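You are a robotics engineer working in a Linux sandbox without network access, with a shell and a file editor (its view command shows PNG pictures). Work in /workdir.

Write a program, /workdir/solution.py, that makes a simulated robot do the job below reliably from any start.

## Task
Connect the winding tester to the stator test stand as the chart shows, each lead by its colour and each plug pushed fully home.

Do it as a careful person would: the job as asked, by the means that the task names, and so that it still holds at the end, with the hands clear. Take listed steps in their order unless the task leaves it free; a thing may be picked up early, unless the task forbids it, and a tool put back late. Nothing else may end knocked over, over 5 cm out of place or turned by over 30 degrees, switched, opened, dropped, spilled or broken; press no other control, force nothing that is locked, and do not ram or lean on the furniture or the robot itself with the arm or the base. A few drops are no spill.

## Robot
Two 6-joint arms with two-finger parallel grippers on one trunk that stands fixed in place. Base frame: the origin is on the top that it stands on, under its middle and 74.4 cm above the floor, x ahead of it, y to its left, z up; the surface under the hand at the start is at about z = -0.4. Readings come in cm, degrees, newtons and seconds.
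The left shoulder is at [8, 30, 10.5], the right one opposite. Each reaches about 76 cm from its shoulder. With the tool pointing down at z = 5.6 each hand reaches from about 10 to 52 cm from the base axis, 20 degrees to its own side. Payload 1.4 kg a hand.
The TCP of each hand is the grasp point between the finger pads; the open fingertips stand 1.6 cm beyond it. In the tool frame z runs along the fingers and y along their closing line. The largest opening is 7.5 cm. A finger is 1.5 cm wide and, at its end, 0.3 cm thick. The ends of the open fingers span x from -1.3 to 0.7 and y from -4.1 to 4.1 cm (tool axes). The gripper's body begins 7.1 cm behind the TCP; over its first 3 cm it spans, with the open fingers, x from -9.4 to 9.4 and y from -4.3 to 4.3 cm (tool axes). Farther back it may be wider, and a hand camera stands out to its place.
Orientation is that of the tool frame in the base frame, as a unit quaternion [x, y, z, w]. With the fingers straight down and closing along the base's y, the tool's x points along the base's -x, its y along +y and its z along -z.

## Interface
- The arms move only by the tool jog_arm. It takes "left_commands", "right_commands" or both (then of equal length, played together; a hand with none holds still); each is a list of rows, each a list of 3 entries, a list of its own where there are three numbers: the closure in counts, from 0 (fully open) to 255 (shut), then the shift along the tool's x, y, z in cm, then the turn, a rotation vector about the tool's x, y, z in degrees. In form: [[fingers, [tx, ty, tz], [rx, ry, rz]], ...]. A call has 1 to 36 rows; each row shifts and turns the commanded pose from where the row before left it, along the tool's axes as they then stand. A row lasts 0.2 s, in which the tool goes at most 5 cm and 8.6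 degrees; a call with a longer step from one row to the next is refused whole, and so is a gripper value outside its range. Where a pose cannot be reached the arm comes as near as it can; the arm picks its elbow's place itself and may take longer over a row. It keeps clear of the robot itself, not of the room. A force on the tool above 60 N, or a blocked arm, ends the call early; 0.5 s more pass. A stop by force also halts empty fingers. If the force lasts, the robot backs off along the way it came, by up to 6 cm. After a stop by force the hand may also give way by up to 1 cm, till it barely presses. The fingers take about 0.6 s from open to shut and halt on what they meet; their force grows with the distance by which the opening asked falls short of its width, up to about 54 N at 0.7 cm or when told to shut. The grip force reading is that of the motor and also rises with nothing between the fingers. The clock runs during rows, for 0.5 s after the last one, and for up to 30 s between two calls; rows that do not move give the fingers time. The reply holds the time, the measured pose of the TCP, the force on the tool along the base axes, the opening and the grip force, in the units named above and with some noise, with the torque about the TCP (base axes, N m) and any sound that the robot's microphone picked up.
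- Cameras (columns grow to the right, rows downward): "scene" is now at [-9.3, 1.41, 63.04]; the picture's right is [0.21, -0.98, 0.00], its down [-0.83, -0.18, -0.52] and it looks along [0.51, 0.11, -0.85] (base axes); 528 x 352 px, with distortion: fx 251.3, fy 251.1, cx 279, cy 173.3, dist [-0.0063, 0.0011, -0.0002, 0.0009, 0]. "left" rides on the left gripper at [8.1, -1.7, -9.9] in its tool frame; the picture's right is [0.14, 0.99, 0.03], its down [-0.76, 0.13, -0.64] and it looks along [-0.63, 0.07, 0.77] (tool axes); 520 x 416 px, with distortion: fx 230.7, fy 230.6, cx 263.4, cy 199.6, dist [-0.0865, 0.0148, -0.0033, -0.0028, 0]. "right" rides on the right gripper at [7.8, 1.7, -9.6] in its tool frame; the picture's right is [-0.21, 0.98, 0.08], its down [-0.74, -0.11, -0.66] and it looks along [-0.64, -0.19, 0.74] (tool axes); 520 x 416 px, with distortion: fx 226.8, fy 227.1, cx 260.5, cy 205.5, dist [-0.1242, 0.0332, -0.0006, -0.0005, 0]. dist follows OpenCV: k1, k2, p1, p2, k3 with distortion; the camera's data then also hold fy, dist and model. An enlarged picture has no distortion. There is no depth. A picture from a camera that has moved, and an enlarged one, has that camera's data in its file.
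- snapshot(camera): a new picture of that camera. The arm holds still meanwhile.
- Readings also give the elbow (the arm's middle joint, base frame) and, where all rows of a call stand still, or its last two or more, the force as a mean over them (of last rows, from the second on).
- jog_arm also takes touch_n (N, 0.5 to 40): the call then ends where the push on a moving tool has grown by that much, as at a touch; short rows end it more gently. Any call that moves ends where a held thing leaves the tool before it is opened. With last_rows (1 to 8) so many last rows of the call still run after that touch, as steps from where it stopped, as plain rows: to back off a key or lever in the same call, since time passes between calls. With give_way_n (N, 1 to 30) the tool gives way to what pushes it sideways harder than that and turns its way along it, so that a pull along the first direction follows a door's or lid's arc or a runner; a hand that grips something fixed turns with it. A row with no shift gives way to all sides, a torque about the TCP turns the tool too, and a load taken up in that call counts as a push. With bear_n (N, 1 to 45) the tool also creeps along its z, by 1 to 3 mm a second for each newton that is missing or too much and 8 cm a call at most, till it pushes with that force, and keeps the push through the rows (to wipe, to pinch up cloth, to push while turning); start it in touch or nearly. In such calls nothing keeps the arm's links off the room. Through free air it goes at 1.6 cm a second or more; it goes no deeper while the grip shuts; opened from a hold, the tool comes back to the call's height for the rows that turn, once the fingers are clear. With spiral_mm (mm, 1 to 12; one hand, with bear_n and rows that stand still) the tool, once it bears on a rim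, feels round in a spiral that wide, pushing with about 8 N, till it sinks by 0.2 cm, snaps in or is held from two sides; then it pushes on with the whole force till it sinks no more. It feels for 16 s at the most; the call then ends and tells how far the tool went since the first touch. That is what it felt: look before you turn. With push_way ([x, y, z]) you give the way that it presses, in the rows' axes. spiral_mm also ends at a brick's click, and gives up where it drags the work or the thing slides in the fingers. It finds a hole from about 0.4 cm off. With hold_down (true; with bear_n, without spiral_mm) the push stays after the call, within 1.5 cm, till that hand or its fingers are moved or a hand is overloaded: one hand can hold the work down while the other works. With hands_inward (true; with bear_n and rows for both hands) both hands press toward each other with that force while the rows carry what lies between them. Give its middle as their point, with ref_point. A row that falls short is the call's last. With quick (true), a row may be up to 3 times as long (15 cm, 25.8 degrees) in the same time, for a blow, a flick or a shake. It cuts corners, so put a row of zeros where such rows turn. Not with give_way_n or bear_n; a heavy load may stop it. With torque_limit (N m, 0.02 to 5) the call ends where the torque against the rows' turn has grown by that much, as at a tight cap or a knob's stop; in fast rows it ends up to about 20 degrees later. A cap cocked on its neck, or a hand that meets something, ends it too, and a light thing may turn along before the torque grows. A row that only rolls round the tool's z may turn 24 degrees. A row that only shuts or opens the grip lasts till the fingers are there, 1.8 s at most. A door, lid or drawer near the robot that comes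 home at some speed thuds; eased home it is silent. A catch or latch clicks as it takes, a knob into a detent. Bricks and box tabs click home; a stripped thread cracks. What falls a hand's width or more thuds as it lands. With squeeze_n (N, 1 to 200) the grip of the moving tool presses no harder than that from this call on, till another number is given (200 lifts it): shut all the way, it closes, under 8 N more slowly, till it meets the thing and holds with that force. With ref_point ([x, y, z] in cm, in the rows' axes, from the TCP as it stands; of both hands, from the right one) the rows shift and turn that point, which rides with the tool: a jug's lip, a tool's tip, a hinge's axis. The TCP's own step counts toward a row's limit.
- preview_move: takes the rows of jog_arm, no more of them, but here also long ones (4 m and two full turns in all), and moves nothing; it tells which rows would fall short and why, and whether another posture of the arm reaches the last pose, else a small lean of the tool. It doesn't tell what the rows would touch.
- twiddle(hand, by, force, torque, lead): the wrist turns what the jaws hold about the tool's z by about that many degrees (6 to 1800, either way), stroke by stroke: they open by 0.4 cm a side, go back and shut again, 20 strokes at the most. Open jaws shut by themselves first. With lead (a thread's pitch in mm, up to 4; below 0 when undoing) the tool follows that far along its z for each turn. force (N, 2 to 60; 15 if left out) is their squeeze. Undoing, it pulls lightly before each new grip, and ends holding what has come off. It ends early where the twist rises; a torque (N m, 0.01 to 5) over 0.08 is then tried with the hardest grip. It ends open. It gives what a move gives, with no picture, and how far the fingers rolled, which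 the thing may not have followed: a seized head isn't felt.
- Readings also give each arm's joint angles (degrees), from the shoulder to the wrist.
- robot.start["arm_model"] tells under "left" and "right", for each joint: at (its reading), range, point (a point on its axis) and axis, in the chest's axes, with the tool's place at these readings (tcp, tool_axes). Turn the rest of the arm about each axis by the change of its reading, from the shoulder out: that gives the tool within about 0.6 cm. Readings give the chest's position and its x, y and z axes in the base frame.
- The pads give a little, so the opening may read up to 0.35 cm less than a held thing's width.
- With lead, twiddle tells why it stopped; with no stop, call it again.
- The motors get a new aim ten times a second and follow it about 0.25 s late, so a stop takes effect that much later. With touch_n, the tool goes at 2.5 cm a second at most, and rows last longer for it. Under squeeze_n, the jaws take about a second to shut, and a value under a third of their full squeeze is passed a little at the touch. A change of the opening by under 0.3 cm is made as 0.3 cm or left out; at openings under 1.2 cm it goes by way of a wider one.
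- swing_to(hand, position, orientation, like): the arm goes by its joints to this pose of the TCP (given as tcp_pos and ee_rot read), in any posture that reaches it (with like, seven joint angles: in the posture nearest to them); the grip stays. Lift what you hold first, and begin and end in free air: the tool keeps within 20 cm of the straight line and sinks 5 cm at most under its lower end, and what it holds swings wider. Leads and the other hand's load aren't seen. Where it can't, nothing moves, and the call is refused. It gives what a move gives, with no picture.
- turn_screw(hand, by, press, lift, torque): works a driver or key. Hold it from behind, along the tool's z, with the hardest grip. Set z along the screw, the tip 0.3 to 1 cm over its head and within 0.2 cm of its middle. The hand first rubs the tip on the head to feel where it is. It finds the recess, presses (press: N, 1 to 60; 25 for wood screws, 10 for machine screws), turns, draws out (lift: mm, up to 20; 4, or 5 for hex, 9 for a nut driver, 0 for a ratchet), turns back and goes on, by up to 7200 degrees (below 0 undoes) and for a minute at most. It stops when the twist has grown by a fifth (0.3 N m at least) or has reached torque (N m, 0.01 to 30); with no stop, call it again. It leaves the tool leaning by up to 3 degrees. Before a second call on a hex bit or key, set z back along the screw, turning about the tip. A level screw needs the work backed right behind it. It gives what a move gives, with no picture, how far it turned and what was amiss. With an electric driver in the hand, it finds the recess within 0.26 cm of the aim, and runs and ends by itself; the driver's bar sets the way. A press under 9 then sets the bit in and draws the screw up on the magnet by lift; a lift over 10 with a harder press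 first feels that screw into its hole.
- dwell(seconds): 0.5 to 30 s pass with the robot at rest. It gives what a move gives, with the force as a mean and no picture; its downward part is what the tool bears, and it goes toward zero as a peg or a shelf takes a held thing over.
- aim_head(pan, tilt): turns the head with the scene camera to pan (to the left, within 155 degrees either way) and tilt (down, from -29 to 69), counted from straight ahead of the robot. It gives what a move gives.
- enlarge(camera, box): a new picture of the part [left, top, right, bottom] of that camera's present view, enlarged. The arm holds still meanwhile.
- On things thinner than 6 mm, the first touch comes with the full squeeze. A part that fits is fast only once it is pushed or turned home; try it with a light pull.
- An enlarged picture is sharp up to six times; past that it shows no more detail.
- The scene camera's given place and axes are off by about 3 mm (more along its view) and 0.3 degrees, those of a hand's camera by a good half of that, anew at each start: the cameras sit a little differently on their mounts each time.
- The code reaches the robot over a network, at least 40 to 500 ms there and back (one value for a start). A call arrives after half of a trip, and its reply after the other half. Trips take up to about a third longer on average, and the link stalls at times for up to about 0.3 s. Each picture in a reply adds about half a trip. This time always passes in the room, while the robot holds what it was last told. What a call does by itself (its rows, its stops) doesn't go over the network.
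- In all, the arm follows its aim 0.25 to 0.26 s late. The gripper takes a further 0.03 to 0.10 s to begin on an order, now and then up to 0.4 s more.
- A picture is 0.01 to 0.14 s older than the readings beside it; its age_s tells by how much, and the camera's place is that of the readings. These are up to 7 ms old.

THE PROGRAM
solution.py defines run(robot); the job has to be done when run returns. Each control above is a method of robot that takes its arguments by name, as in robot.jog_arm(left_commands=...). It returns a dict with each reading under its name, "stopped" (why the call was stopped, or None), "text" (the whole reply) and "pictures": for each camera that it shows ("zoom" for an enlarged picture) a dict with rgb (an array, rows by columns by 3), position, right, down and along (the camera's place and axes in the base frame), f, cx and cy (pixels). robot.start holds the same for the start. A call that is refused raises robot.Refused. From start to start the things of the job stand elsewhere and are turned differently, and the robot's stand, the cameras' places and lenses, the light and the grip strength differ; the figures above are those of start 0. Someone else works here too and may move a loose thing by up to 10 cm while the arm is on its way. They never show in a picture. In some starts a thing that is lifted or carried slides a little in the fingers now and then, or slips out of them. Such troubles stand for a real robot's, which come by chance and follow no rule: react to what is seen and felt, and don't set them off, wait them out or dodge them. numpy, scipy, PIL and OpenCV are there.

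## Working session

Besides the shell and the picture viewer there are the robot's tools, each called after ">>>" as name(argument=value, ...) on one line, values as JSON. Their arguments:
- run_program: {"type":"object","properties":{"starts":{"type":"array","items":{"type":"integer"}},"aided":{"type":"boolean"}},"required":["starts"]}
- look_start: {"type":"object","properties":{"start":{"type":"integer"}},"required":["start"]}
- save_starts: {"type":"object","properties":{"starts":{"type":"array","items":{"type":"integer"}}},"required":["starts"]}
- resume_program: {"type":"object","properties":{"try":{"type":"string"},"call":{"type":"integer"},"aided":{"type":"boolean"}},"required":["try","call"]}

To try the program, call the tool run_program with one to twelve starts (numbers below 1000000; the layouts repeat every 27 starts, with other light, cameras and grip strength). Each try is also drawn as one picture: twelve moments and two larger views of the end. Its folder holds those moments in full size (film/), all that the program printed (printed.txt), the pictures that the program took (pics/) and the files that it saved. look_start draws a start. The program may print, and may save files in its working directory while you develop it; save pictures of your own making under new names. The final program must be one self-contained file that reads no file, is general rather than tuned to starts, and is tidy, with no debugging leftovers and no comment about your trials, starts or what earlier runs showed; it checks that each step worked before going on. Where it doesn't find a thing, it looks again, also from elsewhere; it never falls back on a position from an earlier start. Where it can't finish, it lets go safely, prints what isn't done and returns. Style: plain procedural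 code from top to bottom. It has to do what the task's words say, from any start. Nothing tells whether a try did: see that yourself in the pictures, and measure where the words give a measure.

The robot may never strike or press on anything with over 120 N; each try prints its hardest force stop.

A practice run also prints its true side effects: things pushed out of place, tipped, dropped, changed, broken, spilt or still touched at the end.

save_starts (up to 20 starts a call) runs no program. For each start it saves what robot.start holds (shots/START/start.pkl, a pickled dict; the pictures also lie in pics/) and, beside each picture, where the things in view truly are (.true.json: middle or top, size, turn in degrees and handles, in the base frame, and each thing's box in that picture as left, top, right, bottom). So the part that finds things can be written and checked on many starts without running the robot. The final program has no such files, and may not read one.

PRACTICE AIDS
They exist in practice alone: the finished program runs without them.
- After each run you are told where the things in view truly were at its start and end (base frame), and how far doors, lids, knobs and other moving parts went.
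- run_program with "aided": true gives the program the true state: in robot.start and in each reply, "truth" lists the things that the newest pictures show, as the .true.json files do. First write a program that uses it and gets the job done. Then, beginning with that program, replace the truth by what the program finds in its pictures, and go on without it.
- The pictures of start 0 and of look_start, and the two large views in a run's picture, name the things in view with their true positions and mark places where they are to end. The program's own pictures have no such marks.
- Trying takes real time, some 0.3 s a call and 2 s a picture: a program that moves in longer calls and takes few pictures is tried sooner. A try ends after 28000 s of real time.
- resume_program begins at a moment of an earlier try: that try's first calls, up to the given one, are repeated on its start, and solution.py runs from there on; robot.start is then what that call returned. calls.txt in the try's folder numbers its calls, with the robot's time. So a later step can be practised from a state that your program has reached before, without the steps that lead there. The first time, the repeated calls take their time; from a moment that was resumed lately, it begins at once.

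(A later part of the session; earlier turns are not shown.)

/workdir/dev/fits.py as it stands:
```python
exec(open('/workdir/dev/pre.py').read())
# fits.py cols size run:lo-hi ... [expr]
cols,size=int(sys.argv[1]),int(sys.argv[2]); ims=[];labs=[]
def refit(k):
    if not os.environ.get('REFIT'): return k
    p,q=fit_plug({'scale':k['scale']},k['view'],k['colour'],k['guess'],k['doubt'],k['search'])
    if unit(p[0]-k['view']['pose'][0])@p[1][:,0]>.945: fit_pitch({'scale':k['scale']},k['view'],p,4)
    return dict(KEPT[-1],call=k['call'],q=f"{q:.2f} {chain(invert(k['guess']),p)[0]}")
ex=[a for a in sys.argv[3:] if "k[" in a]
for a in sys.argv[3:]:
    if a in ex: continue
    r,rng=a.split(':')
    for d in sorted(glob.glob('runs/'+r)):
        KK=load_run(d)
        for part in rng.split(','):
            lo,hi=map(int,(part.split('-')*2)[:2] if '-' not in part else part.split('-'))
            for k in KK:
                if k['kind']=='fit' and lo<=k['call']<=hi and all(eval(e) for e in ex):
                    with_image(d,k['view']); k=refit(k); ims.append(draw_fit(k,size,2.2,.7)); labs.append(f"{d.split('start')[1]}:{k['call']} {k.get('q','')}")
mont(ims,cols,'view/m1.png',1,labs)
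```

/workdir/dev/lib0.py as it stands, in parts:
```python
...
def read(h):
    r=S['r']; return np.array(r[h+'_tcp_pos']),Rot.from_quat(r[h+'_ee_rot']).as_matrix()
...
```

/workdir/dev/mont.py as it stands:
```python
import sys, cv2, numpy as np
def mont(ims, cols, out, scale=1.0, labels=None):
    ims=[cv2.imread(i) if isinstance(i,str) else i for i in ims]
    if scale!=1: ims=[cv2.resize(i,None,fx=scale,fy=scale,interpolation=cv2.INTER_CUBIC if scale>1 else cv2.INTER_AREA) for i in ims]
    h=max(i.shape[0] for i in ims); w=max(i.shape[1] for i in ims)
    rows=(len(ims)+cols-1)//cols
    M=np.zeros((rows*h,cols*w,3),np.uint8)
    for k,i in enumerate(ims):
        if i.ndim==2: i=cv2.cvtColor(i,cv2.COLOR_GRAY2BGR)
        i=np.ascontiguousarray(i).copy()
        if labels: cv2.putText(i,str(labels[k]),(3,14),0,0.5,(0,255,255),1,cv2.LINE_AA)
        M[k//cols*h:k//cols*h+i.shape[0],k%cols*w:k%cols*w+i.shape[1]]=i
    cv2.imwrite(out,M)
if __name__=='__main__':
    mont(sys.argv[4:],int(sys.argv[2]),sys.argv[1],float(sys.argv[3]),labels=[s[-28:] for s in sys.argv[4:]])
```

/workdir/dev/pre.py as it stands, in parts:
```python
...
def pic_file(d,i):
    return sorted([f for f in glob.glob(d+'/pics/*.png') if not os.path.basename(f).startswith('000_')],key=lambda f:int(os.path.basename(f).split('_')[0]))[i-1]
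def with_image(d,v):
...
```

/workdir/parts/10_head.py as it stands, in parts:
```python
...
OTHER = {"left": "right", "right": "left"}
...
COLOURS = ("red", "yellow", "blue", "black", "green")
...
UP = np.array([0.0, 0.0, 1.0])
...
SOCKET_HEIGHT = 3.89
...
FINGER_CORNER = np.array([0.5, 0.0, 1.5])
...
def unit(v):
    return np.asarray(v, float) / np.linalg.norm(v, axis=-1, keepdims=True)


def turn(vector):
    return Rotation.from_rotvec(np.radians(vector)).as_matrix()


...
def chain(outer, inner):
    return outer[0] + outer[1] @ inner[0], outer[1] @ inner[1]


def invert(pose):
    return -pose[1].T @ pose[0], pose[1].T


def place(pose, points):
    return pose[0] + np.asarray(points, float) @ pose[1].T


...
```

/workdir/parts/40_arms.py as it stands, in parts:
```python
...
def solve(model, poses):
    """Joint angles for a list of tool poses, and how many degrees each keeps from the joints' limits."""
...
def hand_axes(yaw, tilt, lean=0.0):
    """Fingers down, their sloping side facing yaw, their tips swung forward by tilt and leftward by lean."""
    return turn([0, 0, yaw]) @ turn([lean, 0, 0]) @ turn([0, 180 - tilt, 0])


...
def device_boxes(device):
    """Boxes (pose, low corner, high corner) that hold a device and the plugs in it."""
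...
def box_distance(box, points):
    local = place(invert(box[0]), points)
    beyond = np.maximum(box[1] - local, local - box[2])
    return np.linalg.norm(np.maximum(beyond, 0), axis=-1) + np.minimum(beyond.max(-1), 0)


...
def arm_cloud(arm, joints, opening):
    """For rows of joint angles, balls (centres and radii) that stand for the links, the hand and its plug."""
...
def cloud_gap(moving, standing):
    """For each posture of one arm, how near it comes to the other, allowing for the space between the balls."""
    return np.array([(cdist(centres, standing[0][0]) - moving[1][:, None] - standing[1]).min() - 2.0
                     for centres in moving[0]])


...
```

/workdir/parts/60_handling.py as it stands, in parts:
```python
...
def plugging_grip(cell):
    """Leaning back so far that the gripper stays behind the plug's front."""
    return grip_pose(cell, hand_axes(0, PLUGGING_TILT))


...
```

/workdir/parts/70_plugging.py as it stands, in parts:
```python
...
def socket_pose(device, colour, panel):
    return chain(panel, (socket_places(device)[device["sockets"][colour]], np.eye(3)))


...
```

View /workdir/view/m1.png

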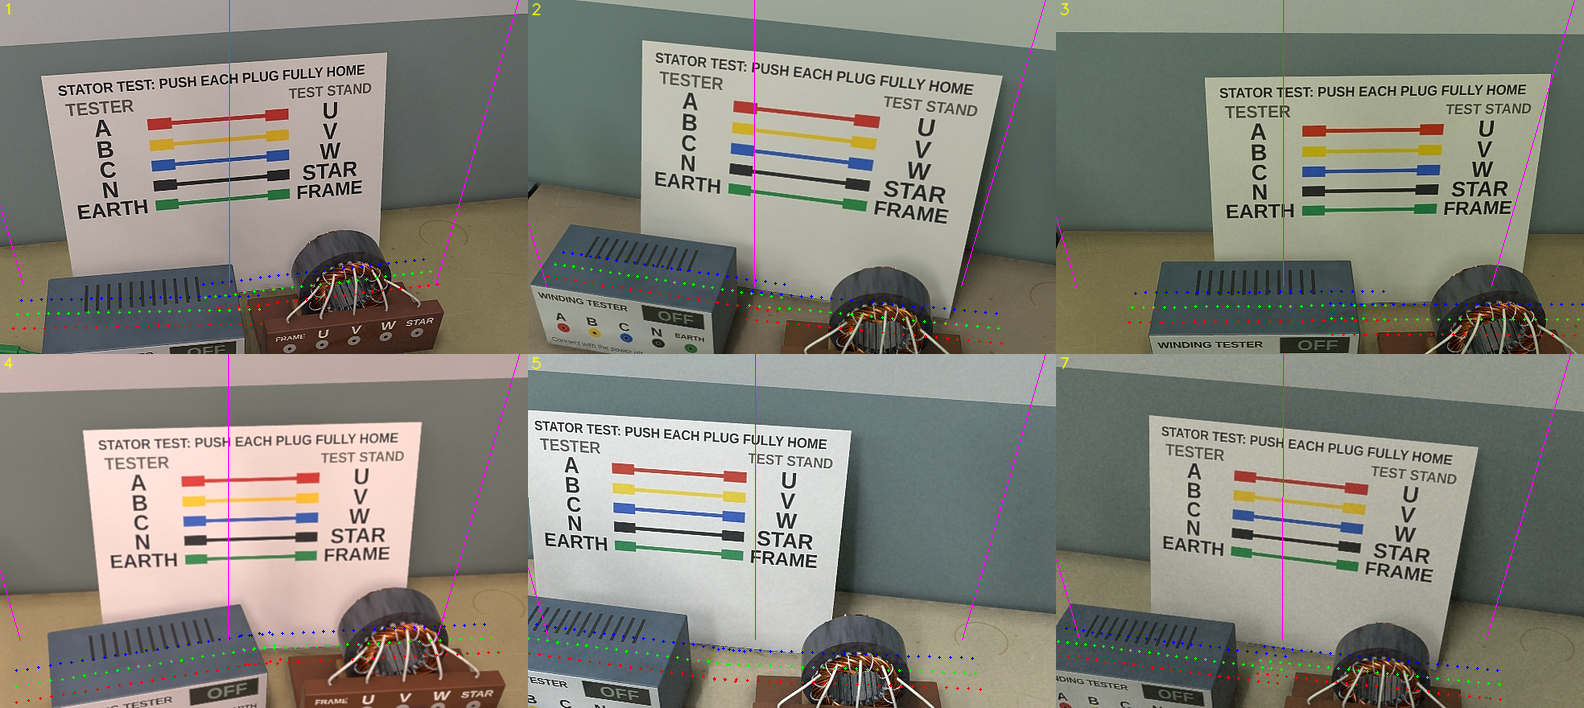

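```bash
cd /workdir && python3 dev/fits.py 3 400 '026_start2:20-44' && head -3 runs/026_start2/calls.txt; python3 - <<'E'
import cv2,numpy as np,glob
f=sorted(glob.glob('/workdir/runs/026_start2/pics/*.png')); f=[x for x in f if ('scene' in x or 'left' in x) and '000_' not in x][:2]; print(f)
a=cv2.imread('/workdir/view/m1.png'); b=[cv2.imread(x) for x in f]; b[0]=cv2.resize(b[0][60:200,210:420],(624,416),interpolation=cv2.INTER_CUBIC); b=np.hstack(b); b=cv2.resize(b,(a.shape[1],int(b.shape[0]*a.shape[1]/b.shape[1])))
cv2.imwrite('/workdir/view/m1.png',np.vstack([a,b]))
E
```

```text
1 2.8 s jog_arm
2 5.0 s jog_arm
3 7.3 s jog_arm
['/workdir/runs/026_start2/pics/289_scene.png', '/workdir/runs/026_start2/pics/290_left.png']
```

View /workdir/view/m1.png

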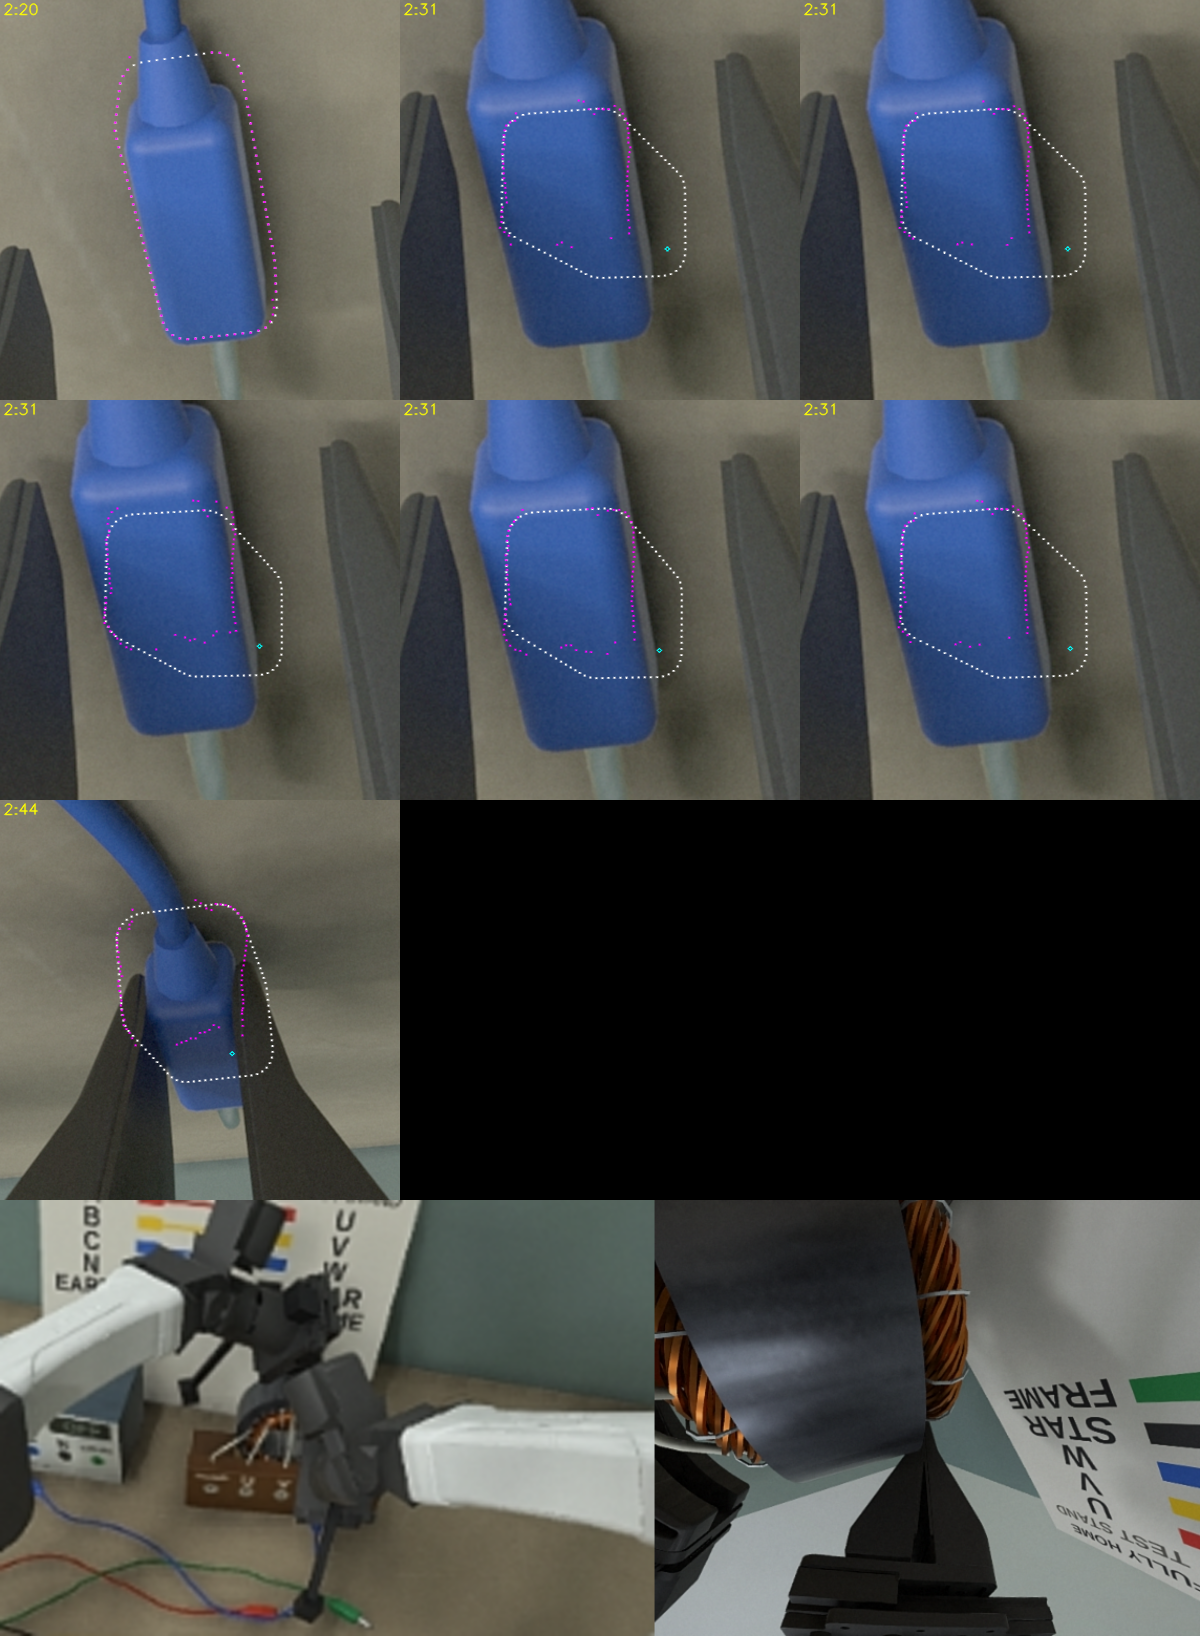

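```bash
cd /workdir && ls runs/026_start2/pics | grep png | head -12 | tr '\n' ' '; python3 - <<'E'
s=open('/workdir/dev/pre.py').read()
s=s.replace("key=lambda f:int(os.path.basename(f).split('_')[0]))[i-1]","key=lambda f:int(os.path.basename(f).split('_')[0]))[i-1+int(os.environ.get('OFF',0))]")
open('/workdir/dev/pre.py','w').write(s)
E
OFF=1 python3 dev/fits.py 3 500 '026_start2:31-44' "k['doubt'][3]<1 or k['pose'][0][2]>0" 026_start2:80-90 2>&1 | tail -1; cat dev/fits.py
```

```text
170_zoom.png 171_zoom.png 173_zoom.png 174_zoom.png 175_zoom.png 176_zoom.png 177_zoom.png 178_zoom.png 179_zoom.png 180_zoom.png 181_zoom.png 186_zoom.png exec(open('/workdir/dev/pre.py').read())
# fits.py cols size run:lo-hi ... [expr]
cols,size=int(sys.argv[1]),int(sys.argv[2]); ims=[];labs=[]
def refit(k):
    if not os.environ.get('REFIT'): return k
    p,q=fit_plug({'scale':k['scale']},k['view'],k['colour'],k['guess'],k['doubt'],k['search'])
    if unit(p[0]-k['view']['pose'][0])@p[1][:,0]>.945: fit_pitch({'scale':k['scale']},k['view'],p,4)
    return dict(KEPT[-1],call=k['call'],q=f"{q:.2f} {chain(invert(k['guess']),p)[0]}")
ex=[a for a in sys.argv[3:] if "k[" in a]
for a in sys.argv[3:]:
    if a in ex: continue
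    r,rng=a.split(':')
    for d in sorted(glob.glob('runs/'+r)):
        KK=load_run(d)
        for part in rng.split(','):
            lo,hi=map(int,(part.split('-')*2)[:2] if '-' not in part else part.split('-'))
            for k in KK:
                if k['kind']=='fit' and lo<=k['call']<=hi and all(eval(e) for e in ex):
                    with_image(d,k['view']); k=refit(k); ims.append(draw_fit(k,size,2.2,.7)); labs.append(f"{d.split('start')[1]}:{k['call']} {k.get('q','')}")
mont(ims,cols,'view/m1.png',1,labs)
```

View /workdir/view/m1.png

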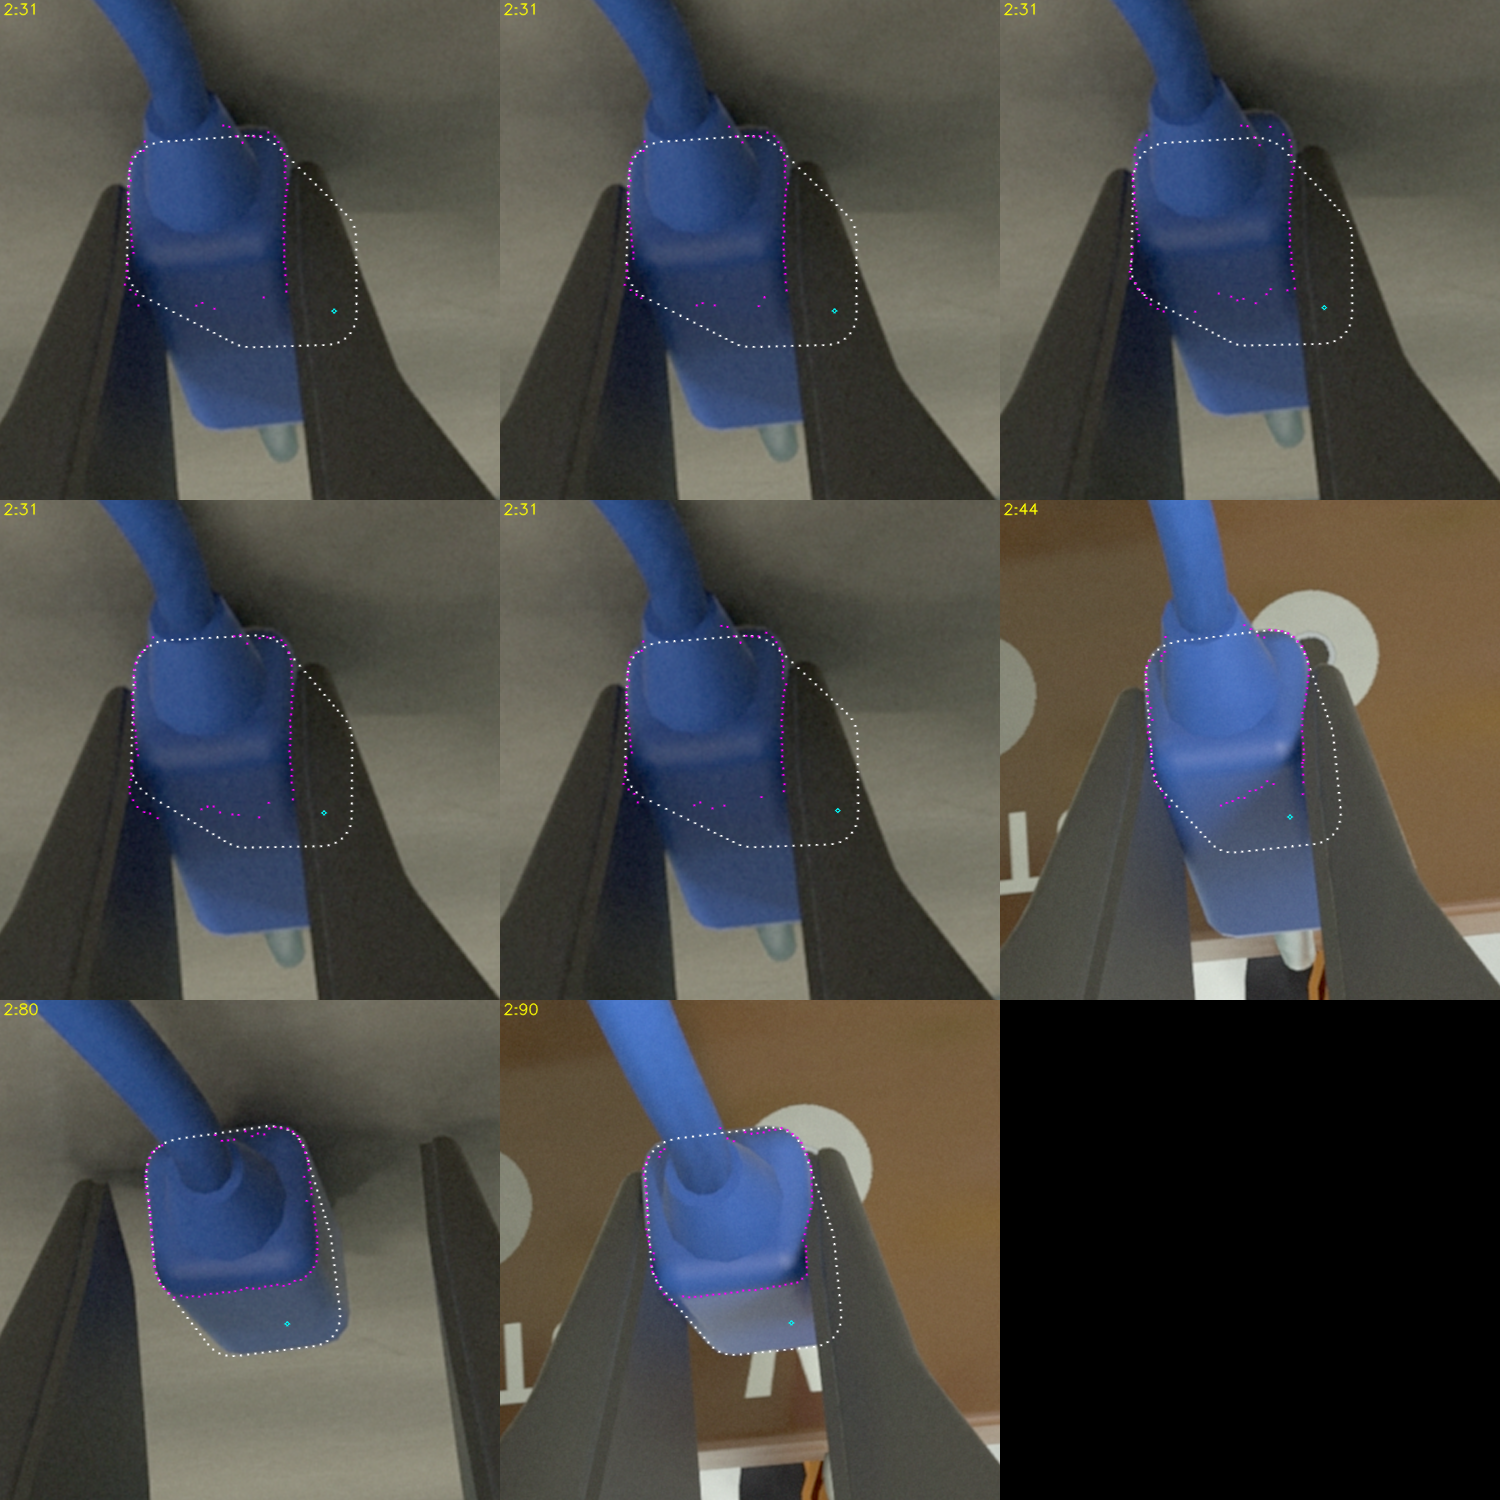

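```bash
cd /workdir && cat > /tmp/t9.py <<'E'
exec(open('/workdir/dev/pre.py').read()); VERB[0]=False
def cyl(dev,P,x0,x1,r):
    L=place(invert(dev['pose']),P)/dev['scale']+SOCKET_HEIGHT*UP
    a=np.maximum(x0-L[...,0],L[...,0]-x1); b=np.hypot(L[...,1],L[...,2]-8.1)-r
    return np.hypot(np.maximum(a,0),np.maximum(b,0))+np.minimum(np.maximum(a,b),0)
def room2(cell,P):
    s=cell['devices']['stand']; t=cell['devices']['tester']
    return np.min([box_distance(device_boxes(t)[0],P),cyl(s,P,5.6,10.3,6.5),cyl(s,P,3.5,12.4,5.2),box_distance((s['pose'],np.array([0,-12,-4])*s['scale'],np.array([2.2,12,3.5])*s['scale']),P)],axis=0)
def test(cell,hand,C,opening,working):
    arm=cell[hand]; j,room=solve(arm['fitted'],[c[0] for c in C]); ok=room>3
    if not ok.any(): return 'reach'
    C=list(itertools.compress(C,ok)); j=j[ok]; cen,rad=arm_cloud(arm,j,opening)
    ap=cloud_gap((cen,rad),arm_cloud(cell[OTHER[hand]],working,1.4))
    near=np.array([np.min([np.linalg.norm(x-place(c[0],p),axis=-1) for p in c[1]],axis=0) for c,x in zip(C,cen)])
    cl=(room2(cell,cen)-rad+9*(near<3.5)).min(1); ok=(ap>1)&(cl>0.5)
    if not ok.any(): return 'blk'
    c=max(itertools.compress(C,ok),key=lambda c:c[2]); return c[3]
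for r in ['025_start1','025_start2','025_start3','025_start4','025_start5','025_start7','023_start0','023_start6','023_start11','022_start23']:
    F=sorted(glob.glob(f'runs/{r}/cell_*.pkl'),key=lambda f:int(f.split('_')[-1][:-4]))
    if not F: continue
    cell=pickle.load(open(F[0],'rb')); o=[]
    dev=cell['devices']['stand']; D=lambda p: place(dev['pose'],(np.array(p)-SOCKET_HEIGHT*UP)*dev['scale']); R=dev['pose'][1]
    A=[];B=[];Cc=[]
    for yaw,tilt,spin,err in itertools.product([-90],range(-20,91,10),(0,180),(0,8,16,24,32)):
        ax=R@hand_axes(yaw+err,tilt)@turn([0,0,spin])
        for ang in (0,20,40,60):
            p=D([7.95,5.6*np.sin(np.radians(ang)),8.1+5.6*np.cos(np.radians(ang))]); A.append(((p-ax@np.array([0,0,1.4]),ax),[[0,2.4,1],[0,-2.4,1]],-err-ang/10,f'e{err}a{ang}t{tilt}s{spin}'))
        for y in (6.7,10.5):
            p=D([1.1,y,5.5]); B.append(((p-ax@np.array([0,0,1.4]),ax),[[0,0,1]],-err-y/10,f'e{err}y{y}t{tilt}s{spin}'))
    for yaw,tilt,spin,sd in itertools.product(range(-130,-20,10),range(20,91,8),range(-120,121,20),(-1,1)):
        ax=R@hand_axes(yaw,tilt)@turn([0,0,spin]); rid=np.array([[0,0,-1.],[-1,0,-1]]); w=rid@ax.T@R; sl=np.degrees(np.arctan2(w[:,2],-w[:,0])); rd=rid[sl.argmin()]
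        if sl.min()<15 or unit(w[sl.argmin()])[2]<.25: continue
        pt=FINGER_CORNER+rd*[1.13,0,0]+1.6*unit(rd)+[0,3.75*sd,0]
        Cc.append(((D([10.3,0,14.6])-ax@pt,ax),[pt],min(sl.min(),70),f'{sl.min():.0f}({yaw},{tilt},{spin})'))
    for k in (0,2,4):
        colour=[c for c in COLOURS if dev['sockets'][c]==k][0]
        j=solve(cell['right']['fitted'],[chain(chain(socket_pose(dev,colour,dev['pose']),([-2.3,0,0],np.eye(3))),plugging_grip(cell))])[0][0]
        o.append(f"s{k} "+' '.join(test(cell,'left',X,op,j) for X,op in ((A,6.5),(B,4),(Cc,7.5))))
    print(r[9:],dev['pose'][0][:2].round(),' | '.join(o),flush=True)
E
python3 /tmp/t9.py
```

```text
1 [ 49. -16.] s0 blk blk 50(-70,68,-100) | s2 blk blk 50(-70,68,-100) | s4 e0a0t90s0 e24y6.7t30s0 112(-100,76,-20)
2 [ 43. -14.] s0 blk blk 50(-70,68,-20) | s2 e0a40t90s0 e0y6.7t60s0 50(-70,68,-20) | s4 e0a0t70s0 e0y6.7t40s0 96(-100,76,0)
3 [ 41. -24.] s0 blk blk blk | s2 blk e0y10.5t40s0 32(-50,68,-20) | s4 e0a0t90s0 e0y6.7t40s0 37(-40,60,-40)
4 [ 47. -21.] s0 blk blk blk | s2 e0a20t90s0 e16y10.5t50s0 28(-40,68,-20) | s4 e0a0t80s0 e16y6.7t40s0 32(-50,68,-40)
5 [ 42. -12.] s0 blk blk 67(-80,68,20) | s2 e0a20t60s0 e8y6.7t70s0 73(-80,60,-20) | s4 e0a0t70s0 e0y10.5t20s0 94(-100,68,0)
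7 [ 43. -11.] s0 blk blk blk | s2 e0a40t90s0 e0y6.7t20s180 67(-80,68,-40) | s4 e0a0t70s0 e0y6.7t20s180 96(-100,76,0)
0 [ 41. -19.] s0 blk blk 50(-70,68,-100) | s2 e0a20t70s0 e8y6.7t70s0 50(-70,68,-40) | s4 e0a0t70s0 e8y6.7t40s0 96(-100,76,0)
6 [ 41. -25.] s0 blk blk 39(-60,68,-100) | s2 blk e0y6.7t60s0 39(-60,68,-40) | s4 e0a0t80s0 e0y6.7t40s0 105(-110,84,0)
11 [ 42. -15.] s0 blk blk 132(-110,76,-40) | s2 e0a40t90s0 e0y6.7t60s0 71(-110,76,40) | s4 e0a0t50s0 e0y6.7t40s0 107(-120,76,0)
23 [ 47. -15.] s0 blk blk blk | s2 blk blk 41(-50,60,60) | s4 e0a0t90s0 blk 98(-100,84,0)
```

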